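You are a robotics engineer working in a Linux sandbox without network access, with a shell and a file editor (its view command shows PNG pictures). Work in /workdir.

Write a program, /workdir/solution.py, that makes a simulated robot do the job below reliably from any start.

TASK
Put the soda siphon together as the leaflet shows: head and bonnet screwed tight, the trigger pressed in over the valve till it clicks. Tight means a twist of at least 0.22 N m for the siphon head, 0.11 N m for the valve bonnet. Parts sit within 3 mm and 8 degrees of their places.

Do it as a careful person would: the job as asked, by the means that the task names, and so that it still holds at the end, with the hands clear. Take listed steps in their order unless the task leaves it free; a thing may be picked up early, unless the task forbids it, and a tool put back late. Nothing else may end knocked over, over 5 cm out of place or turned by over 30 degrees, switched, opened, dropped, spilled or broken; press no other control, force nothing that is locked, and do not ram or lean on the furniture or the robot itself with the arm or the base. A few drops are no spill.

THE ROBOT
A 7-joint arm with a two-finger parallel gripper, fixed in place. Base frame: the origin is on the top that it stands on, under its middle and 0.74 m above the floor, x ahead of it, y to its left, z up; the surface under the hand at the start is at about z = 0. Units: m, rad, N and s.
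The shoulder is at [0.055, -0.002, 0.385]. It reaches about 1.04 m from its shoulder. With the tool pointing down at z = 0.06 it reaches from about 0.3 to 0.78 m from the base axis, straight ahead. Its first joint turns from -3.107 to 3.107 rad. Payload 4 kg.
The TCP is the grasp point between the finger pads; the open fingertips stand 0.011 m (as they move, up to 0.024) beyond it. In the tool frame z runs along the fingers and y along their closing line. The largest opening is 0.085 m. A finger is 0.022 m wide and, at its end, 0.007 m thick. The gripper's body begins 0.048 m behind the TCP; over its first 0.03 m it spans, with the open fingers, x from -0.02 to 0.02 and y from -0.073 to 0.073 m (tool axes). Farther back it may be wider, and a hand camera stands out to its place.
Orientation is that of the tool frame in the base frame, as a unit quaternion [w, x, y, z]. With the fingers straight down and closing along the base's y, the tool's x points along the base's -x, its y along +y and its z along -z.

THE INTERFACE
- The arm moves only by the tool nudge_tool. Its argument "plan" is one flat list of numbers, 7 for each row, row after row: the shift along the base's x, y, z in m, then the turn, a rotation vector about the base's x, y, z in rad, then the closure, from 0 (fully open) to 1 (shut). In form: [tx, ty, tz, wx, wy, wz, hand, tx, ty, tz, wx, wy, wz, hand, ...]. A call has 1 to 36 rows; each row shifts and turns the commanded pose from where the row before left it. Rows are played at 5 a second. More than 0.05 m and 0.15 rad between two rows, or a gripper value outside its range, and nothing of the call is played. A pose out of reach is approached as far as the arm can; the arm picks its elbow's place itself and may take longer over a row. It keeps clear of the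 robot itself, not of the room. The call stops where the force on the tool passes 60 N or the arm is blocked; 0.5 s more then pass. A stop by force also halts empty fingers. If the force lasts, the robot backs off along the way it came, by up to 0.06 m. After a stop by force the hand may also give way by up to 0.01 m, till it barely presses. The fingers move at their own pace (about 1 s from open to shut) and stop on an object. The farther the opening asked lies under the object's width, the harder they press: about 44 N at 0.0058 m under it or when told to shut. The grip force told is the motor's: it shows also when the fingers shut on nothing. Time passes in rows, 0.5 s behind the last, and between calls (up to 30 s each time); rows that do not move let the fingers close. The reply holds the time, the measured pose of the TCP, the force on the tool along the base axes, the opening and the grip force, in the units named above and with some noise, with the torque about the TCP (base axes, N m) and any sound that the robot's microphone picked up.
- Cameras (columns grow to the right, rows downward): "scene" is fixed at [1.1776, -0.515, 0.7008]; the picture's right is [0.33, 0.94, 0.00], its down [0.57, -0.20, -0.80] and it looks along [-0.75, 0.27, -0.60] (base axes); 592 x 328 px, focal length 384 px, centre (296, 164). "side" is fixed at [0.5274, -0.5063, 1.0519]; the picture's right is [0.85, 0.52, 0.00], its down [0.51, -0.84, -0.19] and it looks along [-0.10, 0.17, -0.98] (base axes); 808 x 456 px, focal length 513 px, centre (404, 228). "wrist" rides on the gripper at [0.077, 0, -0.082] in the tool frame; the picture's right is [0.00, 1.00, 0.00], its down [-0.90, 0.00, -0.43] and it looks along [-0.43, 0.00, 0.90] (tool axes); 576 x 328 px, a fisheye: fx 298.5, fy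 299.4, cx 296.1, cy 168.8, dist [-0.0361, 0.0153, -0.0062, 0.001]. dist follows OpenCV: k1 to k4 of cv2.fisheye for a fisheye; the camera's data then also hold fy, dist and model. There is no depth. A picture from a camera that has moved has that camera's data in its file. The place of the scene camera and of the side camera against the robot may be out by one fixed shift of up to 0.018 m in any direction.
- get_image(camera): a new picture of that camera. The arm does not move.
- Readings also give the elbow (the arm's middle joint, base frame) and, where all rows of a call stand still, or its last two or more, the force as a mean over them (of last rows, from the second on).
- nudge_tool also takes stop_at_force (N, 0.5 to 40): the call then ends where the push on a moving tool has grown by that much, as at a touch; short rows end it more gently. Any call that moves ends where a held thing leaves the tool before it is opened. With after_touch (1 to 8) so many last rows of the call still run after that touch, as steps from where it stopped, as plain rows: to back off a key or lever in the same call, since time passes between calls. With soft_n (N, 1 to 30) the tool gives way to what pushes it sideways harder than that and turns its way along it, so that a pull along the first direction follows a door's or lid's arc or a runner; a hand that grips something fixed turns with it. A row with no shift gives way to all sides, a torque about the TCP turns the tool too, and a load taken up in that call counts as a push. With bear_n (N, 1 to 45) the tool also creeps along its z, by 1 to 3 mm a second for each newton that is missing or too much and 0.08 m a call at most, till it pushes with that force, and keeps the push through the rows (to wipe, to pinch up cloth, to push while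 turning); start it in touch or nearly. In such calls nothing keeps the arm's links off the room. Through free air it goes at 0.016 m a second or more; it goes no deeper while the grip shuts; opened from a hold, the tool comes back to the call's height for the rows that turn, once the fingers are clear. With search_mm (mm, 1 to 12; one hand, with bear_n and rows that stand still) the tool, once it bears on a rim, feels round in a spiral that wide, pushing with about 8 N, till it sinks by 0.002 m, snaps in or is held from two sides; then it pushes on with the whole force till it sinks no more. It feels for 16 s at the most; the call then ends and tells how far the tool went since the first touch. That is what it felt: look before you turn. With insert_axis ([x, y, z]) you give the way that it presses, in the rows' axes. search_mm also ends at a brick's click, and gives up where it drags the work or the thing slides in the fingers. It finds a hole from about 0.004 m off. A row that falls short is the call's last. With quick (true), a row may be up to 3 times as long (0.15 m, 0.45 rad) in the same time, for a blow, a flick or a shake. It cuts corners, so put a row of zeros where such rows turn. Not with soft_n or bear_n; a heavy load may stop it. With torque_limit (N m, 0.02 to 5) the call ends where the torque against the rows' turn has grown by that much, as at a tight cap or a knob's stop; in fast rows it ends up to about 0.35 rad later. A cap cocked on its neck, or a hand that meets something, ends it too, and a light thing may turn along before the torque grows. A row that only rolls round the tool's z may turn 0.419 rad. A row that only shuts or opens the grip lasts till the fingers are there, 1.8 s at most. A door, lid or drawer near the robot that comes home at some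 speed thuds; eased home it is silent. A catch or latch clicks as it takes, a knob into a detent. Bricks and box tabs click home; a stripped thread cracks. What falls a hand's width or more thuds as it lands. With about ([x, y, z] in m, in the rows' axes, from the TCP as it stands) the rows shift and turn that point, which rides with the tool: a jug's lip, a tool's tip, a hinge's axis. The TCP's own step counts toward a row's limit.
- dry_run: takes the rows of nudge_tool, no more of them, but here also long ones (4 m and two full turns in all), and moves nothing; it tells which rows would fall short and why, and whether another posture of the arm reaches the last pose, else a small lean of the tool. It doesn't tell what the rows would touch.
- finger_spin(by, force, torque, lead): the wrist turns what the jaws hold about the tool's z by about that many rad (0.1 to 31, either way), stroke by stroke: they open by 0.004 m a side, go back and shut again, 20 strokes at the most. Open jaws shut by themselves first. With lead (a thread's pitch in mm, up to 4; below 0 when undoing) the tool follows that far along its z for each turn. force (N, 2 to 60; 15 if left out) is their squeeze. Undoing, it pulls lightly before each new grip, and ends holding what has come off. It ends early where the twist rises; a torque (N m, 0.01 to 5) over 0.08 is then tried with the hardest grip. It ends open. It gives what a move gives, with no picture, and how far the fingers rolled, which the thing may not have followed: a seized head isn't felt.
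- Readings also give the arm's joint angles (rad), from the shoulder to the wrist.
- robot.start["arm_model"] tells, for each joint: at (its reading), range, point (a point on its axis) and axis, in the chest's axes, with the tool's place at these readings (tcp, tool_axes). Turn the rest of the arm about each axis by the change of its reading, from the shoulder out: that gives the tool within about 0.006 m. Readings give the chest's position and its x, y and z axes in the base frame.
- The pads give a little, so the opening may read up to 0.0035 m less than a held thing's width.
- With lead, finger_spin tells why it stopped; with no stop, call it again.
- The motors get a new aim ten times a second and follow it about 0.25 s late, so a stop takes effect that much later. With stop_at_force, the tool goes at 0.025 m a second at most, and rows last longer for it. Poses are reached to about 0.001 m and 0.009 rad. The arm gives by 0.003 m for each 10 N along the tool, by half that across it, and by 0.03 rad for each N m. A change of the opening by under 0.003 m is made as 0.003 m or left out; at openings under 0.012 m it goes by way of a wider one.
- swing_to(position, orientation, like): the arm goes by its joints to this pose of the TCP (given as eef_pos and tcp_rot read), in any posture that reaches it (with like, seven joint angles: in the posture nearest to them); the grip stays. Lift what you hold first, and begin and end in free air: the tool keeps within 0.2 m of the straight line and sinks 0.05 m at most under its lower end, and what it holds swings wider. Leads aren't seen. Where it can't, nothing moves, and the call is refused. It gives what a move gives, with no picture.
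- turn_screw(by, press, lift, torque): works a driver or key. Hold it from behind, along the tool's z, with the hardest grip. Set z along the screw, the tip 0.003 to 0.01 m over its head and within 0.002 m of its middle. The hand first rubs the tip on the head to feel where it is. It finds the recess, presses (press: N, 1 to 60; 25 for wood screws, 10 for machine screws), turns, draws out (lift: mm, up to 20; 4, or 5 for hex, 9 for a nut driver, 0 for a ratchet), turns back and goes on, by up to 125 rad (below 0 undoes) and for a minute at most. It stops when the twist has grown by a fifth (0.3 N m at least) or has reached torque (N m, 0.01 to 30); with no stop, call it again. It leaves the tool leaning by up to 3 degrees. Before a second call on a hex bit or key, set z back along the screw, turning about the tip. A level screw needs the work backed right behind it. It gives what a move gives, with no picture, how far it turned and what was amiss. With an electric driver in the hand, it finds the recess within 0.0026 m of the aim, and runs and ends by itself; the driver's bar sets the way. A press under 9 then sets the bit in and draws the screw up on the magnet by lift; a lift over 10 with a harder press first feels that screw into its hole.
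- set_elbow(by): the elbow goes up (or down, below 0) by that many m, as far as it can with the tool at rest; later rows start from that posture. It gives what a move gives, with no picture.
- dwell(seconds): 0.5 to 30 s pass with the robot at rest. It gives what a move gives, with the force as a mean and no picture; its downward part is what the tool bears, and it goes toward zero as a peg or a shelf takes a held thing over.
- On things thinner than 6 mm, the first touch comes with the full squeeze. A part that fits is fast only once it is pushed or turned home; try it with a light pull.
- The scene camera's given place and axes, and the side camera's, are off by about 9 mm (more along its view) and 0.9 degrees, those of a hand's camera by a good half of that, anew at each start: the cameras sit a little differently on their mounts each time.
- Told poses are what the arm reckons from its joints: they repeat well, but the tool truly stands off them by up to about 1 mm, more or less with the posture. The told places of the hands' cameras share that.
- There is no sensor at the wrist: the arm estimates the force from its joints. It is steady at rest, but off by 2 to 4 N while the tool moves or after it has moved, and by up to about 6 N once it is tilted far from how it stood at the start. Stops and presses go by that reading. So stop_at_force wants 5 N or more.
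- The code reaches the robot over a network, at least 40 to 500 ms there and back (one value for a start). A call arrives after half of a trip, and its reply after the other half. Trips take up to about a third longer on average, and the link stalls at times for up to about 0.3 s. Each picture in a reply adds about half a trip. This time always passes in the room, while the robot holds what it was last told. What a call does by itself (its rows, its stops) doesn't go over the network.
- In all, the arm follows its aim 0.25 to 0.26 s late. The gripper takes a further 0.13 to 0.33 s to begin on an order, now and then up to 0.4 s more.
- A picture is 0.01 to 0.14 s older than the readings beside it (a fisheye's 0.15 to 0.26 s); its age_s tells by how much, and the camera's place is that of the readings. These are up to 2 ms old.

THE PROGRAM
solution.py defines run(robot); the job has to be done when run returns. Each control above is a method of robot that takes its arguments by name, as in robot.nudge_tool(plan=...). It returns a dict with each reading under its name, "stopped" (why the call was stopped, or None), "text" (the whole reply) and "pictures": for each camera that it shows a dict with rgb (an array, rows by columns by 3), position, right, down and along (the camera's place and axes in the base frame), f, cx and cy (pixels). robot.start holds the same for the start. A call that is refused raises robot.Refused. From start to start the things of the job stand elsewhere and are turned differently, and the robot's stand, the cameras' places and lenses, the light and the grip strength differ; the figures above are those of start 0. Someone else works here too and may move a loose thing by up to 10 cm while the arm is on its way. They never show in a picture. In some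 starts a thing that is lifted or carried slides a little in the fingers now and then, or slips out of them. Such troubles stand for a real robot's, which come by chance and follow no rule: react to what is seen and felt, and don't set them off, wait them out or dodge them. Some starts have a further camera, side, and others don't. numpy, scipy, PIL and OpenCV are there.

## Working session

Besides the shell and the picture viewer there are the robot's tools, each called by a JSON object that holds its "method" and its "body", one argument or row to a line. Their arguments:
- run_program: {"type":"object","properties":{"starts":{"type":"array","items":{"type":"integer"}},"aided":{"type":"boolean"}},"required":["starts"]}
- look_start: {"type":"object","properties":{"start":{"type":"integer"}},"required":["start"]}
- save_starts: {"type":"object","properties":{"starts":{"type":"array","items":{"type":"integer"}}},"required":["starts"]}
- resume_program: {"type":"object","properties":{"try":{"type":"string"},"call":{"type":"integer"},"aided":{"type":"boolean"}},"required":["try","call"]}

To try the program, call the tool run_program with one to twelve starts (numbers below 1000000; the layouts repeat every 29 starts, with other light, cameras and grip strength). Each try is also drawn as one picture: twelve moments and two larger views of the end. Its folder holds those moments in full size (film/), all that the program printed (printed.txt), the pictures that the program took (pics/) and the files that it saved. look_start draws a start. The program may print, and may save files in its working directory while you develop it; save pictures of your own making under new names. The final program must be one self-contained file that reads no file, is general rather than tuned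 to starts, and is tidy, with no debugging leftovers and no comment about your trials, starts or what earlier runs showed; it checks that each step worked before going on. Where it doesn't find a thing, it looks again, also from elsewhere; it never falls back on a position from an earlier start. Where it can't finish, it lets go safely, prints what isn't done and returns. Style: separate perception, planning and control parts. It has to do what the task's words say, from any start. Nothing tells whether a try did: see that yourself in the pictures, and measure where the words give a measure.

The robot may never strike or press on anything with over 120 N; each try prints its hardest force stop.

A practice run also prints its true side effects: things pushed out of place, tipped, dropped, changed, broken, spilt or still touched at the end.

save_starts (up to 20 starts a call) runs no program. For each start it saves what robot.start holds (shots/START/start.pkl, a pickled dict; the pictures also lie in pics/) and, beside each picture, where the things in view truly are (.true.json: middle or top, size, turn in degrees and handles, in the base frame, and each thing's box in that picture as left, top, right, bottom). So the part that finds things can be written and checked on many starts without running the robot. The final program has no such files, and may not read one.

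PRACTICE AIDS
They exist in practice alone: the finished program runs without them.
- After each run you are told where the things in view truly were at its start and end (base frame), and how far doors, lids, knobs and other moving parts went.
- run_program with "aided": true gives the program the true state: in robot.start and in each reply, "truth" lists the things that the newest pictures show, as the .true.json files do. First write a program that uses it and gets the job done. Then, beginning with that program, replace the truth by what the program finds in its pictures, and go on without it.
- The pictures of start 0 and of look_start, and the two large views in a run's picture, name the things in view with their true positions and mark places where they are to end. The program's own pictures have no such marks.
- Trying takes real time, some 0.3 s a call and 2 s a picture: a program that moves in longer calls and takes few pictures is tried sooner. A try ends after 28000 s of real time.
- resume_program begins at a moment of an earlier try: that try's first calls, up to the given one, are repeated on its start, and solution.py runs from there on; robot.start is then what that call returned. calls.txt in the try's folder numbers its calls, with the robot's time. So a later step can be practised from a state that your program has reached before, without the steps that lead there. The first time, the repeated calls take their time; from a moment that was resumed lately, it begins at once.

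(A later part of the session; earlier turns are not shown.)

{"method": "resume_program", "body": {
  "try": "041_start90",
  "call": 320,
  "aided": true
}}

```text
start 90: the program ran to its end; ended at 825 s after 11 calls; force stops 0; side effects: sif lever is still touched; sif bonnet is still touched; picture: runs/042_start90/film.png
truly, at the start (base frame, m): dip tube middle [0.83, -0.09, 0.078], turned 153.0 degrees; neck seal middle [0.776, -0.063, 0.027], turned 153.0 degrees; valve stem middle [0.527, -0.097, 0.023], turned -138.0 degrees; valve spring middle [0.386, -0.14, 0.012], turned 20.0 degrees; siphon head middle [0.515, 0.093, 0.016], turned -48.0 degrees; valve bonnet middle [0.373, 0.145, 0.011], turned 173.0 degrees; siphon trigger middle [0.287, -0.142, 0.007], turned -1.0 degrees
truly, at the end (base frame, m): dip tube middle [0.55, 0.013, 0.121], turned 13.0 degrees; neck seal middle [0.551, 0.026, 0.174], turned 46.0 degrees; valve stem middle [0.55, 0.034, 0.212], turned -138.0 degrees; valve spring middle [0.549, 0.032, 0.208], turned 44.0 degrees; siphon head middle [0.561, 0.028, 0.185], turned 2.0 degrees; valve bonnet middle [0.55, 0.034, 0.215], turned 160.0 degrees; siphon trigger middle [0.515, 0.034, 0.219], turned 1.0 degrees; siphon bottle middle [0.549, 0.007, 0.093], turned 178.0 degrees; parts board middle [0.31, -0.05, 0.017], turned 180.0 degrees; parts board middle [0.776, -0.063, 0.036], turned 153.0 degrees; leaflet middle [0.668, -0.294, 0.133], turned 177.0 degrees
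start [517.5   8.4 210.1] [-4.3, 3.7, 24.8] [-3.65, 3.27, 23.74] [-0.43, 0.07, 0.2] 0.008 None snap
ease [517.2   7.8 210.3] [-0.5, 2.2, 0.5] [-0.06, 1.68, 4.61] [-0.42, -0.06, 0.28] 0.008 None None
ease [517.3   8.1 210.2] [-1.1, 1.6, 0.8] [-1.24, 1.35, 1.79] [-0.47, -0.15, 0.32] 0.008 None None
ease [516.9   8.5 210.2] [0.6, 1.6, 3.1] [0.44, 1.63, 2.68] [-0.52, -0.15, 0.4] 0.008 None None
open [515.9   8.5 210.4] [-3.1, 2.0, 4.7] [-1.67, 2.0, 4.12] [-0.04, -0.15, 0.21] 0.0116 None None
still [516.    8.5 210.4] [-3.1, 1.9, 4.6] [-3.01, 2.0, 4.57] [-0.01, -0.16, 0.21] 0.0116 None None
out [516.   18.  212.1] [-1.7, -2.1, -0.6] None [-0.22, -0.2, 0.24] 0.0116 None None
out [515.8  27.4 213.6] [0.3, -3.2, -7.3] None [0.07, -0.03, 0.17] 0.012 None None
out [516.1  37.6 217.1] [1.2, -0.6, -9.2] None [0.12, 0.1, 0.04] 0.012 None None
out [516.1  46.5 221.1] [0.0, -0.8, -8.7] None [0.23, 0.02, 0.19] 0.012 None None
out [515.2  55.5 224.4] [0.8, -0.7, -7.9] None [0.24, 0.05, 0.04] 0.012 None None
[('siphon trigger', [0.515, 0.034, 0.219], 13), ('siphon bottle', [0.549, 0.007, 0.093], 13)]
```

```bash
cd /workdir && ls && wc -l src/*.py && cat solution.py | head -60 && cat build.sh
```

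```text
bak
build.sh
dev
pics
runs
shots
solution.py
src
start0
tmp
   320 src/a_geometry.py
   145 src/b_models.py
   240 src/c1_vision.py
   371 src/c2_finding.py
   318 src/d1_planning.py
   347 src/d2_handling.py
   227 src/e1_arm.py
   251 src/e2_lookout.py
   380 src/e3_job.py
  2599 total
import numpy as np
def run(robot):
    def show(tag,r): print(tag,np.round(np.array(r['eef_pos'])*1e3,1),r['contact_force'],r.get('mean force'),r['wrist_torque'],r['width'],r.get('stopped'),r.get('heard'))
    show('start',robot.start)
    for k in range(3):
        r=robot.nudge_tool(plan=[0,0,0,0,0,0,1]*5,bear_n=2,insert_axis=[0,0,-1]); show('ease',r)
    r=robot.nudge_tool(plan=[0,0,0,0,0,0,0.8565]); show('open',r)
    r=robot.nudge_tool(plan=[0,0,0,0,0,0,0.8565]*3); show('still',r)
    for k in range(5):
        r=robot.nudge_tool(plan=[-0.0003, 0.0095, 0.0032, 0.0, 0.0, 0.0, 0.8565]); show('out',r)
    r=robot.get_image(camera='scene'); print([(t['name'],t['centre'],t['tilt']) for t in r['truth'] if 'bottle' in t['name'] or 'trigger' in t['name']])
#!/bin/bash
# usage: build.sh [extra files...]  -> solution.py
cd /workdir && cat src/[a-z]*_*.py "$@" > solution.py && python -c "import ast;ast.parse(open('solution.py').read())" && cat src/[a-z]*_*.py > dev/sol.py
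```

```bash
cd /workdir && cat src/e3_job.py
```

```text
class Fitter:
    """Picks parts up and sets them into their places."""

    def __init__(self, arm, mover, lookout):
        self.arm, self.mover, self.lookout, self.world = arm, mover, lookout, lookout.world

    def pick(self, transfer):
        arm, grip, part = self.arm, transfer.grip, transfer.grip.part
        planned = self.world.things[part.name].pose
        arm.set_opening(grip.hold.opening)
        self.mover.travel(transfer.source @ grip.tool @ shift(0, 0, -BACK_OFF), transfer.pick_posture)
        source = self.lookout.confirm(part) @ inverse(planned) @ transfer.source
        is_low = lowest_point(source @ grip.tool, grip.hold.width, margin=0) < part.shape.lowest(source) + 4 * MM
        is_slight = grip.hold.width < 7 * MM or transfer.lift == DRAG_LIFT
        arm.take(source @ grip.tool, grip.hold, BACK_OFF - 10 * MM, skim=is_low and is_slight)
        arm.grip = replace(grip, tool=centred(inverse(source) @ arm.pose, grip.hold))
        del self.world.things[part.name]
        arm.rise(transfer.lift)

    def align(self, target, base):
        """The tool pose that has the held part at a target on a base, by a fresh look at both."""
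        arm, part = self.arm, self.arm.grip.part
        view = self.lookout.view()
        held = self.lookout.held(view)
        arm.grip = replace(arm.grip, tool=inverse(held.pose) @ arm.pose)
        if part.name != "trigger":
            target = pose(turned(held.pose, rotvec_onto(held.pose[:3, 2], target[:3, 2]))[:3, :3], target[:3, 3])
        return shift(self.lookout.drift(base, [view], [held]) if base else 0 * Z) @ target @ arm.grip.tool

    def carry(self, transfer, rise, base):
        """Brings the held part over its target and lines it up. Gives the tool pose that sets it down."""
        arm = self.arm
        self.mover.travel(shift(0, 0, rise) @ transfer.target @ arm.grip.tool, transfer.place_posture)
        for _ in range(3):
            tool = self.align(transfer.target, base)
            above = shift(0, 0, rise) @ tool
            correction = separation(above, arm.pose)
            arm.move(above, step=3 * MM, turn_step=0.04)
            if correction < 2 * MM:
                break
        return tool

    def let_go(self, on_siphon):
        arm, grip = self.arm, self.arm.grip
        self.world.things[grip.part.name] = Thing(grip.part.shape, arm.held, 0 if on_siphon else 3 * MM)
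        withdraw = arm.withdraw_warily if grip.hold.overhung and on_siphon else arm.withdraw
        withdraw(grip.hold.loose, grip.way_out)

    def lay_down(self, transfer):
        """Sets the held part down on the table."""
        self.arm.feel_to(shift(0, 0, -0.5 * MM) @ self.carry(transfer, LAY_RISE, None))
        self.let_go(on_siphon=False)

    def drag(self, transfer):
        """Draws the held part along, just above the table, and sets it down."""
        arm = self.arm
        arm.feel_to(shift((transfer.target - transfer.source)[:3, 3]) @ arm.aim, step=5 * MM, force=8)
        arm.feel_to(shift(0, 0, -max(arm.grip.part.shape.lowest(arm.held), 1 * MM)) @ arm.aim)
        self.let_go(on_siphon=False)

    def insert(self, transfer, base):
        """Lowers the held part onto a base, feeling round for the hole if it catches on the rim."""
        arm, part = self.arm, self.arm.grip.part
        is_trigger = part.name == "trigger"
        entered = part.highest - part.release if is_trigger else 4.5 * MM
        for search in (3, 4, 5):
            tool = self.carry(transfer, part.rise, base)
            short = arm.feel_to(shift(0, 0, -1 * MM) @ tool)
            if short > entered:
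                short = arm.feel_to(shift(0, 0, -1 * MM) @ tool, force=7)
            if short > entered:
                arm.bear_down(8, 2, search_mm=search)
                left = arm.pose[2, 3] - tool[2, 3]
                short = arm.feel_to(shift(0, 0, -1 * MM) @ tool) if entered < left < short - 10 * MM else left
            if short < entered:
                if is_trigger:
                    arm.press_to_click()
                return self.let_go(on_siphon=True)
            arm.rise(tool[2, 3] + part.rise - arm.pose[2, 3])
        raise Setback("it doesn't go in")


class Fastener:
    """Presses and screws home the parts that have been set on the siphon, working from straight above."""

    WRIST_LIMIT = 2.75
    HEAD_PITCH = 2 * MM
    HEAD_LEAD = radians(22)     # how far a head turns past the yaw that it was started at

    def __init__(self, arm, mover, lookout, handler):
        self.arm, self.mover, self.lookout, self.handler = arm, mover, lookout, handler
        self.planner, self.world = handler.planner, lookout.world
        self.head_started = False

    def come_over(self, point, opening, yaws, twist=0):
        """Brings the hand over a point, with room for a twist of the wrist. Gives the tool pose at the point."""
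        arm, choices = self.arm, []
        for yaw in yaws:
            tool = shift(point) @ pointing_down(yaw)
            found = self.planner.posture([tool @ shift(0, 0, -BACK_OFF), tool], arm.joints)
            if found:
                choices.append((found[0] + 2 * max(0, abs(found[1][6] - twist) - self.WRIST_LIMIT), tool, found[1]))
        if not choices:
            raise Setback("it can't be reached from above")
        _, tool, posture = min(choices, key=lambda choice: choice[0])
        arm.set_opening(opening)
        self.mover.travel(tool @ shift(0, 0, -BACK_OFF), posture)
        return tool

    def press_seal(self):
        """Pushes the seal down the tube's spigot with both fingertips, one of them on its high side."""
        arm, opening, things = self.arm, 16.5 * MM, self.world.things
        height = PARTS["seal"].seat + 2 * SEAL.half[2] + fingertip(opening)
        across = atan2(things["seal"].pose[1, 2], things["seal"].pose[0, 2]) + pi / 2
        tool = self.come_over([*things["bottle"].middle[:2], height], opening, across + circle(2))
        tool = shift(self.lookout.drift("bottle", [self.lookout.view()])) @ tool
        arm.move(shift(0, 0, 24 * MM) @ tool)
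        if arm.feel_to(shift(0, 0, -2 * MM) @ tool, force=10) > 3.5 * MM:
            arm.bear_down(20, 2)
        arm.rise(BACK_OFF)

    def press_trigger(self):
        """Pushes on the trigger, over its peg, with the shut fingertips until it clicks."""
        arm, trigger = self.arm, self.world.things["trigger"]
        top = apply(trigger.pose, TRIGGER.vertices[:, 2].max() * Z)
        tool = self.come_over(top + fingertip(0) * Z, 0, yaw_of(trigger.pose) + circle(4))
        arm.move(shift(0, 0, 12 * MM) @ tool)
        arm.feel_to(shift(0, 0, -6 * MM) @ tool)
        arm.press_to_click()
        arm.rise(BACK_OFF)

    @cached_property
    def head_start(self):
        """The yaw to start the head at, so that it ends where the trigger can be brought to its socket."""
        things, trigger, yaws = self.world.things, PARTS["trigger"], circle(24)
        side_up = np.sign(things["trigger"].pose[2, 1]) if "trigger" in things else 0
        axis, head = shift(*things["bottle"].pose[:2, 3], 0), things.get("head")
        costs = []
        for yaw in yaws:
            things["head"] = Thing(HEAD, axis @ shift(0, 0, PARTS["head"].seat) @ turn(Z, yaw), 0)
            socket = axis @ shift(0, 0, trigger.release) @ turn(Z, yaw) @ shift(TRIGGER_SOCKET)
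            costs.append(self.handler.sideways_cost(trigger, socket, self.arm.joints))
        things["head"] = head
        total = 0
        for side, cost in ((1, np.array(costs)), (-1, np.roll(costs, 12))):
            total = total + (1 if side == side_up else 0.3) * (cost + 0.5 * (np.roll(cost, 1) + np.roll(cost, -1)))
        return yaws[total.argmin()] + self.HEAD_LEAD

    def head_grip(self):
        """Where the TCP is while the fingers have the head by its body."""
        return self.world.things["head"].pose[:3, 3] + (HEAD_BODY.low + fingertip(HEAD_BODY.width)) * Z

    def aim_head(self, angle):
        """Lifts the gripped head off its thread, turns it and sets it on again."""
        arm, head, seated = self.arm, self.world.things["head"], self.arm.aim
        arm.grip = Grip(PARTS["head"], HEAD_BODY, inverse(head.pose) @ arm.pose)
        if arm.feel_to(shift(0, 0, 10 * MM) @ seated, force=12) < 3 * MM:
            head.pose = head.pose @ turn(Z, -arm.roll(angle, 0.13, torque_limit=0.6))
        arm.feel_to(pose(turned(arm.aim, rotvec_onto(arm.aim[:3, 2], -Z))[:3, :3], seated[:3, 3] - 1 * MM * Z))
        arm.grip = None

    def turn_head(self, angle, step, **options):
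        """Turns the gripped head clockwise, stroke by stroke. Tells whether the twist stopped it."""
        arm, head = self.arm, self.world.things["head"]
        while angle > 0.05:
            room = self.WRIST_LIMIT + arm.joints[6]
            if room < min(angle, 1.0):
                tool = shift(self.head_grip()) @ pointing_down(yaw_of(arm.pose) + pi)
                arm.set_opening(HEAD_BODY.opening)
                arm.rise(26 * MM)
                arm.roll(-pi, 0.35)
                arm.take(tool, HEAD_BODY, 22 * MM)
                continue
            done = arm.roll(min(room, angle), step, **options)
            height = max(head.pose[2, 3] - self.HEAD_PITCH * done / (2 * pi), PARTS["head"].seat)
            head.pose = shift(*head.pose[:2, 3], height) @ turn(Z, yaw_of(head.pose) - done)
            if "torque" in arm.stopped:
                return True
            if arm.stopped or done < 0.02:
                raise Setback(f"it doesn't turn ({arm.stopped})")
            angle -= done
        return False

    def screw_head(self):
        """Turns the head down until the twist rises, then slowly on until it is well tight."""
        arm, yaw = self.arm, yaw_of(self.world.things["head"].pose)
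        amiss = 0 if self.head_started else wrap(yaw - self.head_start)
        arm.take(self.come_over(self.head_grip(), HEAD_BODY.opening, yaw + circle(2), amiss), HEAD_BODY, 22 * MM)
        with arm.withdrawing(HEAD_BODY.opening):
            if abs(amiss) > radians(9):
                self.aim_head(amiss)
            self.head_started = True
            for _ in range(4):
                if not self.turn_head(10 * pi, 0.13, bear_n=6, torque_limit=0.45):
                    break
                if self.turn_head(0.8, 0.03, torque_limit=0.6):
                    return
            raise Setback("it doesn't come tight")

    def screw_bonnet(self):
        """Starts the bonnet with a push, then spins it until the twist has stopped two calls running."""
        arm, bonnet = self.arm, self.world.things["bonnet"]
        hold = PARTS["bonnet"].holds[0]
        point = bonnet.pose[:3, 3] + (hold.low + 2 * MM + fingertip(hold.width)) * Z
        arm.take(self.come_over(point, hold.opening, circle(8), pi), hold, 22 * MM)
        with arm.withdrawing(hold.opening):
            arm.roll(min(pi, self.WRIST_LIMIT + arm.joints[6]), 0.13, bear_n=6, torque_limit=0.45)
            stops = 0
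            for _ in range(6):
                arm.spin(by=8, force=15, torque=0.18, lead=1)
                stops = stops + 1 if "torque" in arm.stopped else 0
                if stops == 2:
                    return
            raise Setback("it doesn't come tight")


class Job:
    """The steps of the leaflet."""

    TRIES, SEARCHES = 12, 2
    AWKWARD = 4.5               # the cost of a transfer over which a way by the table may be the safer one

    def __init__(self, robot):
        self.arm, self.world = Arm(robot), World()
        self.planner = Planner(Kinematics(robot.start), self.world)
        self.mover, self.handler = Mover(self.arm, self.planner), Handler(self.planner)
        self.lookout = Lookout(self.arm, self.mover, self.planner)
        self.fitter = Fitter(self.arm, self.mover, self.lookout)
        self.fastener = Fastener(self.arm, self.mover, self.lookout, self.handler)
        self.loose, self.failed_picks = list(PARTS.values()), 0

    @property
    def base(self):
        """What the next part goes onto."""
        return "bottle" if PARTS["head"] in self.loose else "head"

    def place_of(self, part, height):
        T = self.world.things[self.base].pose
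        upright = shift(*T[:2, 3], height) @ turn(Z, yaw_of(T))
        return upright @ shift(TRIGGER_SOCKET) if part.name == "trigger" else upright

    def assemble(self):
        self.mover.rise_clear()
        self.lookout.survey()
        for part in PARTS.values():
            self.mount(part)
            self.loose.remove(part)

    def mount(self, part):
        """Fits a part. Each round begins with where the part is seen to be, and takes it on from there."""
        fasten = {"seal": self.fastener.press_seal, "head": self.fastener.screw_head,
                  "bonnet": self.fastener.screw_bonnet, "trigger": self.fastener.press_trigger}.get(part.name)
        is_screwed = part.name in ("head", "bonnet")
        at_siphon, fastenings, searches = False, 0, 0
        for _ in range(self.TRIES):
            try:
                if self.arm.grip:
                    self.put_aside()
                    at_siphon = False
                state = self.state_of(part) if at_siphon else "loose"
                is_fast = self.arm.clicked if part.name == "trigger" else fastenings or not is_screwed
                if state == "home" and is_fast:
                    return
                at_siphon = True
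                if fasten and state in ("home", "set on") and (is_screwed or fastenings < 2):
                    fasten()
                    fastenings += 1
                else:
                    fastenings = 0
                    self.bring(part, seen=state != "loose")
            except Setback as setback:
                print(f"The {part.name}: {setback}.")
                at_siphon = self.may_be_on_siphon(part, setback)
                searches += isinstance(setback, Lost)
                if searches == self.SEARCHES:
                    break
        raise Setback(f"the {part.name} couldn't be fitted")

    def may_be_on_siphon(self, part, setback):
        """Whether a part was last known near the siphon's top, or is lost altogether."""
        thing = self.world.things.get(part.name)
        if thing is None and not isinstance(setback, Dropped):
            return True
        last = thing.middle if thing else self.arm.last_drop
        return last[2] > 0.1 and distance(last[:2], self.place_of(part, 0)[:2, 3]) < 0.08

    def state_of(self, part):
        """Whether a part is home on the siphon, only set on it, askew on it or loose."""
        seat, known = self.place_of(part, part.seat), self.world.things.get(part.name)
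        if known and part.name == "head":
            seat = pose(turn(Z, yaw_of(known.pose))[:3, :3], seat[:3, 3])
        thing = self.lookout.inspect(part, seat)
        if thing is None:
            return "loose"
        above_neck = max(0, PARTS["tube"].entry - part.seat) * Z * (part.name == "tube")
        offset, tilt = apply(thing.pose, above_neck) - apply(seat, above_neck), tilt_of(thing.pose)
        if hypot(*offset[:2]) > 3.5 * MM or tilt > part.most_lean or thing.pose[2, 3] > part.highest:
            return "askew"
        if part.name not in ("seal", "trigger"):
            upright = thing.pose[:3, 3] if part.name == "head" else seat[:3, 3] + offset[2] * Z
            self.world.things[part.name] = Thing(part.shape, shift(upright) @ turn(Z, yaw_of(thing.pose)), 0)
        return "home" if offset[2] < 2 * MM and tilt < radians(7) else "set on"

    def bring(self, part, seen):
        """Takes a part to its place on the siphon, by way of the table if no one grip does for both ends."""
        for _ in range(5):
            thing = self.world.things[part.name] if seen else self.lookout.locate(part, self.loose)
            transfer, put = self.next_move(part, thing.pose)
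            try:
                self.fitter.pick(transfer)
                self.failed_picks = 0
                if put is None:
                    return self.fitter.insert(transfer, "bonnet" if part.name == "trigger" else self.base)
                put(transfer)
            except Setback as setback:
                if not isinstance(setback, Dropped):
                    self.handler.misses[transfer.grip.style] += 1
                    self.failed_picks += self.arm.grip is None
                raise
            seen = False
        raise Setback("it doesn't come to lie so that it can be fitted")

    def next_move(self, part, source):
        """The transfer to make next, and how to put the part on the table unless it goes right onto the siphon."""
        handler, place, near = self.handler, self.place_of(part, part.release), self.arm.joints
        if part.name == "head":
            place = shift(place[:3, 3]) @ turn(Z, self.fastener.head_start)
        yaws = circle(1 if part.name == "trigger" else 24)
        targets = np.array([place @ turn(Z, yaw) for yaw in yaws])
        direct = handler.transfer(part, source, targets, 0.4 * (yaws > 0) * (part.name == "head"), part.rise, near)
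        moves = [(direct.cost, direct, None)] if direct else []
        if (not direct or direct.cost > self.AWKWARD) and (spots := self.free_spots(part)):
            stopover = handler.stopover(part, source, spots, targets, part.rise, near)
            moves += [(stopover.cost + 0.5, stopover, self.fitter.lay_down)] if stopover else []
        if (not moves or self.failed_picks % 3 == 2) and part.shape.lowest(source) < 1.5 * BOARD_TOP:
            dragging = handler.dragging(part, source, near)
            moves += [(0, dragging, self.fitter.drag)] if dragging else []
        if not moves:
            raise Setback("no way was found to take it")
        return min(moves, key=lambda move: move[0])[1:]

    def free_spots(self, part):
        """Places on the bare table, well within reach and away from its edge, with room for a part and the hand."""
        world, table = self.world, self.world.table
        spots = [radius * heading(azimuth)
                 for radius in np.arange(0.36, 0.68, 0.03) for azimuth in np.arange(-1.6, 1.6, 0.06)]
        spots = [spot for spot in spots if table.depth(spot) > 0.07 and world.room_at(spot, part) > 0.04
                 and table.bare_share(spot, 0.06) > 0.85]
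        return spaced(sorted(spots, key=lambda spot: -world.openness(spot, part)), 0.1)[:6]

    def put_aside(self):
        """Lays the held part down on a free spot."""
        spots = self.free_spots(self.arm.grip.part)[:3]
        transfer = spots and self.handler.laying(self.arm.grip, spots, self.arm.joints)
        if not transfer:
            raise Setback("no way was found to lay it down")
        self.fitter.lay_down(transfer)

    def leave(self):
        """Lays down whatever is held, and takes the hand clear."""
        if self.arm.grip:
            with suppress(Setback):
                self.put_aside()
        if self.arm.grip:
            with suppress(Setback), self.arm.withdrawing(self.arm.grip.hold.opening):
                self.arm.feel_to(shift(0, 0, -self.arm.grip.part.shape.lowest(self.arm.held)) @ self.arm.aim, 8 * MM)
        with suppress(Setback):
            self.mover.rise_clear()


def run(robot):
    job = Job(robot)
    try:
        job.assemble()
        print("The siphon is put together.")
    except Exception as trouble:
        print(f"Not finished: {trouble}. Still to be fitted: {', '.join(part.name for part in job.loose)}.")
    job.leave()
```

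```bash
cd /workdir && cat src/e1_arm.py
```

```text
# ----------------------------------------------------------------------------------------------
# Control
# ----------------------------------------------------------------------------------------------

class Setback(Exception):
    """A step went wrong in a way that another try may mend."""


class Dropped(Setback):
    """The held part left the fingers."""


class Lost(Setback):
    """A part wasn't found anywhere on the table."""


class Refusal(Setback):
    """The robot wouldn't make a move."""


class Arm:
    """The robot's moves, in absolute poses."""

    MOST_ROWS = 34
    STILL = np.zeros(6)

    def __init__(self, robot):
        self.robot, self.reading = robot, robot.start
        self.aim, self.opening = self.pose, self.width
        self.grip, self.last_drop = None, self.pose[:3, 3]
        self.clicked = False    # since the fingers last took hold of something

    @property
    def pose(self):
        w, x, y, z = self.reading["tcp_rot"]
        return pose(Rotation.from_quat([x, y, z, w]).as_matrix(), self.reading["eef_pos"])

    @property
    def joints(self):
        return np.array(self.reading["joint angles"])

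    @property
    def width(self):
        return min(self.reading["width"], FULL_OPENING)

    @property
    def stopped(self):
        return self.reading["stopped"] or ""

    @property
    def held(self):
        """The pose of the part in the hand."""
        return self.pose @ inverse(self.grip.tool)

    def grips(self, hold, tolerance):
        """Whether the fingers press on something about as wide as a hold."""
        return -tolerance < self.width - hold.width < 0.6 * tolerance and self.reading["grip_force"] > 1

    def _call(self, control, aim, **arguments):
        """Makes a move. Where the tool didn't get to its aim, the aim is where it is."""
        try:
            self.reading = control(**arguments)
        except self.robot.Refused as refusal:
            raise Refusal(f"the robot refused a move ({refusal})") from None
        self.clicked |= any(sound in str(self.reading.get("heard")) for sound in ("snap", "click"))
        self.aim = self.pose if separation(self.pose, aim) > 2 * MM or self.stopped else aim
        if self.grip and ("left the tool" in self.stopped or not self.grips(self.grip.hold, 5 * MM)):
            self.last_drop, self.grip = apply(self.held, self.grip.part.shape.middle), None
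            raise Dropped("it slipped out of the fingers")

    def play(self, steps, aim=None, **options):
        """Plays rows of shifts and turns at the present opening."""
        closure = float(np.clip(1 - self.opening / FULL_OPENING, 0, 1))
        plan = [float(number) for step in steps for number in (*step, closure)]
        self._call(self.robot.nudge_tool, self.aim if aim is None else aim, plan=plan, **options)

    def move(self, T, step=15 * MM, turn_step=0.1, **options):
        """Goes straight to a pose, by rows of about these lengths."""
        way = np.r_[T[:3, 3] - self.aim[:3, 3], rotvec_between(self.aim, T)]
        rows = max(np.linalg.norm(way[:3]) / step, np.linalg.norm(way[3:]) / turn_step)
        rows = int(np.clip(np.ceil(rows), 1, self.MOST_ROWS))
        self.play([way / rows] * rows + [self.STILL] * (not options), T, **options)

    def feel_to(self, T, step=2 * MM, force=6):
        """Goes toward a pose until it touches something. Tells how far short it ended."""
        way = unit(T[:3, 3] - self.aim[:3, 3])
        self.move(T, step, 0.03, stop_at_force=force)
        return (T[:3, 3] - self.pose[:3, 3]) @ way

    def rise(self, height):
        self.move(shift(0, 0, height) @ self.aim, step=10 * MM)

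    def roll(self, angle, step, **options):
        """Turns the downward tool on the spot, clockwise for an angle over 0. Tells how far it turned."""
        rows, wrist, yaw = int(np.ceil(abs(angle) / step)), self.joints[6], yaw_of(self.pose)
        for batch in np.array_split(range(rows), 1 + rows // self.MOST_ROWS):
            row = np.r_[0, 0, 0, self.aim[:3, 2] * angle / rows]
            self.play([row] * len(batch), turned(self.aim, row[3:] * len(batch)), **options)
            if self.stopped:
                break
        roughly = wrist - self.joints[6]
        return roughly + wrap(yaw - yaw_of(self.pose) - roughly)

    def bear_down(self, force, seconds, **options):
        self.play([self.STILL] * int(5 * seconds), bear_n=force, insert_axis=[0, 0, -1], **options)

    def press_to_click(self):
        """Bears down harder and harder until something has clicked."""
        for force in (12, 25, 38, 45):
            if not self.clicked:
                self.bear_down(force, 3)

    def spin(self, **arguments):
        self._call(self.robot.finger_spin, self.aim, **arguments)
        self.aim, self.opening = self.pose, self.width

    def swing(self, T, like):
        """Goes to a pose by the joints. Tells whether the robot found a way. Where it is stopped, it goes back."""
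        def go(goal, joints):
            x, y, z, w = Rotation.from_matrix(goal[:3, :3]).as_quat()
            self._call(self.robot.swing_to, goal, position=goal[:3, 3].tolist(), orientation=[w, x, y, z],
                       like=joints.tolist())

        start = self.pose, self.joints
        try:
            go(T, like)
        except Refusal:
            return False
        if self.stopped or separation(self.pose, T) > 4 * MM:
            go(*start)
            raise Setback("the arm met something on its way")
        return True

    def set_opening(self, opening):
        if abs(opening - self.opening) > 0.5 * MM:
            self.opening = opening
            self.play([self.STILL])

    def take(self, tool, hold, approach, skim=False):
        """Feels its way to a tool pose over the last stretch, and closes the fingers on a hold there.

        To skim, the fingertips first find the top under them, and close just above it.
        """
        self.clicked = False
        try:
            self.move(tool @ shift(0, 0, -approach))
            if self.feel_to(tool, step=4 * MM) > 2.5 * MM:
                raise Setback("the fingers met something on their way to it")
            if skim:
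                self.feel_to(shift(0, 0, -8 * MM) @ tool, step=0.8 * MM)
                self.move(shift(0, 0, 0.3 * MM + fingertip(hold.width) - fingertip(hold.opening)) @ self.pose)
            self.set_opening(hold.squeeze)
            if not self.grips(hold, 3.5 * MM):
                raise Setback(f"the fingers closed to {self.width / MM:.1f} mm on it")
        except Setback:
            self.withdraw(hold.opening)
            raise

    def withdraw(self, opening, way=-BACK_OFF * Z):
        """Lets go and leaves by a shift in the tool's frame."""
        self.grip = None
        self.set_opening(opening)
        self.move(self.aim @ shift(way), step=10 * MM)

    def withdraw_warily(self, opening, way):
        """The same, but where a finger snags, the hand goes back and opens wider."""
        self.grip, start = None, self.aim
        for wider in mm(0, 8):
            self.set_opening(opening + wider)
            if self.feel_to(start @ shift(way), step=5 * MM, force=7) < 10 * MM:
                return
            self.move(start, step=5 * MM)
        self.withdraw(FULL_OPENING, way)

    @contextmanager
    def withdrawing(self, opening):
        """However the work within ends, the hand then lets go and backs off."""
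        try:
            yield
        finally:
            self.withdraw(opening)

    def picture(self, camera):
        return self.robot.get_image(camera=camera)["pictures"][camera]


class Mover:
    """Takes the arm through free air along planned ways."""

    def __init__(self, arm, planner):
        self.arm, self.planner = arm, planner

    def rise_clear(self):
        """Takes the hand straight up, to above everything on the table."""
        self.arm.rise(max(0, 0.38 - self.arm.pose[2, 3]))

    def travel(self, T, posture=None):
        """Takes the tool to a pose. Where a swing is refused, it goes that stretch straight, or finds another way."""
        arm, planner = self.arm, self.planner
        if posture is None:
            found = planner.posture([T], arm.joints)
            if not found:
                raise Setback("a pose is out of reach")
            posture = found[1]
        goal, detour = planner.kinematics.solve(T, posture), False
        for _ in range(5):
            steps = planner.path(arm.joints, goal, arm.width, arm.grip, detour)
            if steps is None:
                break
            for step, q in [*steps[:-1], (T, steps[-1][1] if steps else goal)]:
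                if q is None or not arm.swing(step, q):
                    is_near = q is not None and separation(arm.pose, T) < 0.15
                    detour = not (is_near and self.go_straight(T)) and not self.go_straight(step)
                    if detour or q is not None:
                        break
            if separation(arm.pose, T) < 5 * MM:
                return
        raise Setback("no free way was found")

    def go_straight(self, T):
        """Takes the tool straight to a pose if that way is free. Tells whether it got there."""
        arm = self.arm
        if self.planner.is_line_free(arm.pose, T, arm.width, arm.grip):
            arm.move(T, step=20 * MM)
        return separation(arm.pose, T) < 5 * MM
```

```bash
cd /workdir && cat src/b_models.py
```

```text
# ----------------------------------------------------------------------------------------------
# Models of the hand, the parts and the fixtures
# ----------------------------------------------------------------------------------------------

FULL_OPENING = 85 * MM
PAD_WIDTH, PAD_LENGTH = 22 * MM, 37.5 * MM


def fingertip(width):
    """How far the fingertips stand beyond the TCP at this opening."""
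    return sqrt(0.0571 ** 2 - (width / 2 - 0.0049) ** 2) - 0.0324


def finger_blocks(narrow, wide):
    """Limits (mm, tool frame) of what the finger on the +y side and its links sweep between two openings."""
    inner, outer = narrow / 2 / MM, wide / 2 / MM
    far, near = fingertip(narrow) / MM, fingertip(wide) / MM
    knuckle = np.interp(outer, [0, 12, 42.5], [63.5, 67, 71]), np.interp(inner, [0, 42.5], [-55, -79])
    link = np.linspace((outer + 31, far - 46), knuckle, 4)[1:]
    return [(-11, 11, inner, outer + 7, near - 38, far),
            (-8, 8, inner + 7, outer + 12.5, near - 38, far - 7),
            (-14, 14, inner, outer + 20, near - 50, far - 34),
            (-20, 20, min(inner, 8), outer + 31, -78, far - 46),
            *((-9, 9, 25, y, -96, z + 3) for y, z in link)]


def finger_shape(width):
    """The two fingers as the hand camera sees them."""
    limits = finger_blocks(width, width)
    return Shape([block(x0, x1, side * y0, side * y1, z0, z1, "black")
                  for x0, x1, y0, y1, z0, z1 in limits for side in (1, -1)])


HAND_BODY = [(-30, 30, -43, 43, -105, -48), (-40, 40, -40, 40, -155, -90), (-56, 0, -17, 17, -124, -82),
             (35, 102, -30, 30, -125, -72), (0, 83, -48, 48, -168, -120), (-46, 46, -46, 46, -310, -150)]


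@lru_cache(maxsize=64)
def hand_boxes(narrow, wide):
    """Middles and half sizes of boxes, in the tool frame, that hold the whole hand."""
    finger = finger_blocks(narrow, wide)
    mirrored = [(x0, x1, -y1, -y0, z0, z1) for x0, x1, y0, y1, z0, z1 in finger]
    limits = np.reshape(finger + mirrored + HAND_BODY, (-1, 3, 2)) * MM
    return limits.mean(axis=2), np.diff(limits, axis=2)[..., 0] / 2


TUBE = Shape([drum(0, 101, 5, "white"), lathe([(101, 5), (106, 7.4), (115, 7.4)], "white"),
              drum(115, 118, 13.5, "white"), drum(118, 131.5, 6.35, "white")])
SEAL = Shape([drum(0, 4.6, 13.5, "red")], [round_mouth(4.6, 6.7), round_mouth(0, 6.7, -1)])
HEAD = Shape([lathe([(0, 21), (20.2, 21), (30.9, 15.7)], "steel"), drum(30.9, 47.6, 15.7, "steel"),
              drum(47.6, 58, 10, "steel"), rod([10, 0, 37.3], [44.8, 0, 37.3], 3.4, "steel"),
              rod([44.8, 0, 37.3], [58.8, 0, 20.1], 3.4, "steel"), block(-39.2, -12, -7, 7, 31, 35, "steel"),
              block(-39.2, -24.4, -7.4, 7.4, 35, 48, "steel")],
             [round_mouth(0, 16.1, -1), round_mouth(58, 6.9), square_mouth(48, 5, -31.8)], shine=0.3)
HEAD_CORE = Shape(HEAD.solids[:3], HEAD.mouths[:2])
STEM = Shape([drum(0, 6.6, 6.2, "black"), drum(6.6, 45.5, 3.2, "brass")], spacing=2 * MM)
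SPRING = Shape([drum(0, 23.4, 5.8, "steel")], spacing=2 * MM, shine=0.15)
BONNET = Shape([drum(0, 21.8, 16.1, "brass")], [round_mouth(21.8, 3.7), round_mouth(0, 12.4, -1)], spacing=1.5 * MM)
TRIGGER = Shape([block(-3.8, 3.8, -3.6, 3.6, 0, 46.1, "black"), block(-8.8, 38.4, -6.5, 6.5, 46.1, 54.4, "black"),
                 slab([(-8.9, 54.7), (-4.8, 48.1), (-43.1, 24.7), (-47.2, 31.3)], 6.5, "black")], spacing=2 * MM)

BOTTLE = Shape([lathe([(8, 42.3), (100.3, 42.3), (119.3, 36.7), (129.8, 27), (136.4, 15.5)], "blue"),
                drum(136.4, 155, 15, "steel")], [round_mouth(155, 8)], spacing=5 * MM)
HOLDER = Shape([block(-58.5, 58.5, -58.5, 58.5, 0, 14, "brown")], [square_mouth(14, 46.2)], spacing=4 * MM)
TUBE_BOARD = Shape([block(-89.7, 89.7, -44.6, 44.6, 0, 12, "wood"), drum(12, 72, 13.8, "wood", x=-60),
                    drum(12, 24, 9.2, "wood"), drum(24, 31, 5.4, "wood"), drum(12, 19.5, 12, "wood", x=60)],
                   [round_mouth(72, 8, x=-60), round_mouth(19.5, 7, x=60)], spacing=4 * MM)
PIN_BOARD = Shape([block(-84.6, 84.6, -44.6, 44.6, 0, 12, "wood"), drum(12, 23, 2.8, "wood", x=-55),
                   block(15.6, 34.4, -9.4, 9.4, 12, 34, "wood")], [square_mouth(34, 5, 25)], spacing=4 * MM)
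LEAFLET = Shape([Solid([[(x, -94, 0), (x, 49.5, 268), (x, 92, 0)] for x in (-210.7, 210.7)], "paper")],
                spacing=12 * MM)
STAND = Shape([block(-140, 126, -126, 260, 0, 102, "black"), drum(100, 420, 60, "white", x=60)], spacing=15 * MM)
HAND_CAMERA = pose(axes_along([-0.43, 0, 0.903], Y), [0.078, 0, -0.0817])


@dataclass(eq=False)
class Hold:
    """A stretch of a part that the fingers may pinch. It runs along the z axis of its frame; sizes in m."""
    width: float            # across the grip
    low: float              # the fingers keep above this
    high: float
    squeeze: float          # the opening asked to hold it
    opening: float          # the opening at which the fingers come
    sides: int = 24         # from how many sides the hand may come
    frame: np.ndarray = field(default_factory=lambda: np.eye(4))
    cost: float = 0
    overhung: bool = False  # whether some of the part juts out over it

    @property
    def loose(self):
        """The opening at which the fingers let go and leave."""
        return 1.15 * self.width + 3 * MM


@dataclass(eq=False)
class Part:
    """A loose part. The heights are those of its origin on the siphon's axis, in m."""
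    name: str
    shape: Shape
    entry: float            # where it would first touch if it came down askew
    highest: float          # from where it can be pressed or screwed home
    release: float          # where the fingers let it go
    seat: float             # where it ends
    rests: list             # its own directions that may point up when it lies on a top
    holds: list
    is_round: bool = True
    reversible: bool = False
    most_lean: float = radians(20)      # from which it can be pressed or screwed home

    @property
    def rise(self):
        """How far over the height of its release it is lined up."""
        return self.entry - self.release + 10 * MM


def mm(*lengths):
    return [length * MM for length in lengths]


HEAD_BODY = Hold(*mm(31.4, 34, 47.6, 0, 42), sides=2, cost=0.3)
PARTS = {part.name: part for part in [
    Part("tube", TUBE, *mm(155, 43, 40, 40), [(0, 1, 0.076)],
         [Hold(*mm(12.7, 119.5, 131.5, 6, 36)), Hold(*mm(10, 70, 95, 5, 24), cost=1.0)]),
    Part("seal", SEAL, *mm(172, 175, 164, 158), [Z, Y], [Hold(*mm(27, -1, 4.6, 24, 45))], reversible=True,
         most_lean=radians(40)),
    Part("head", HEAD, *mm(158, 152.5, 149, 143),
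         [(-0.24, 0.957, -0.165), (-0.24, -0.957, -0.165), (0.13, 0.975, -0.185), (0.13, -0.975, -0.185), Z, -Z,
          (0.865, 0, 0.5)], [Hold(*mm(42, 1, 20, 33, 56), overhung=True), HEAD_BODY], is_round=False),
    Part("stem", STEM, *mm(201, 180, 177, 177), [Z, (0, 1, -0.075)], [Hold(*mm(6.6, 27.5, 45.5, 0, 24))]),
    Part("spring", SPRING, *mm(223, 187, 191, 184), [Z, Y], [Hold(*mm(12.5, 12, 23.4, 10, 30))], reversible=True),
    Part("bonnet", BONNET, *mm(223, 199, 195, 192), [Z, -Z, Y], [Hold(*mm(32, 4, 21.8, 24, 50))]),
    Part("trigger", TRIGGER, *mm(191, 188.5, 179, 179), [Y, -Y, -Z, (0.5, 0, -0.865), (0.535, 0, 0.845)],
         [Hold(*mm(8, 13.2, 44, 0, 16), sides=2, frame=turn(Z, pi / 2)),
          Hold(*mm(8.3, 12, 38, 0, 20), sides=2, frame=shift(0, 0, 50.2 * MM) @ turn(Y, pi / 2) @ turn(Z, pi / 2),
               cost=1.0),
          Hold(*mm(13, -6, 20, 0, 26), sides=2, frame=shift(0, 0, 50.2 * MM) @ turn(Y, pi / 2), cost=0.5)],
         is_round=False)]}
TRIGGER_SOCKET = -32.1 * MM * X

FIXTURES = {"bottle": BOTTLE, "holder": HOLDER, "leaflet": LEAFLET, "tube board": TUBE_BOARD, "pin board": PIN_BOARD}
BOARDS = ("pin board", "tube board")
BOARD_TOP = 12 * MM
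BOARD_SEATS = {"tube": shift(-60 * MM, 0, BOARD_TOP), "seal": shift(0, 0, 24 * MM)}
```

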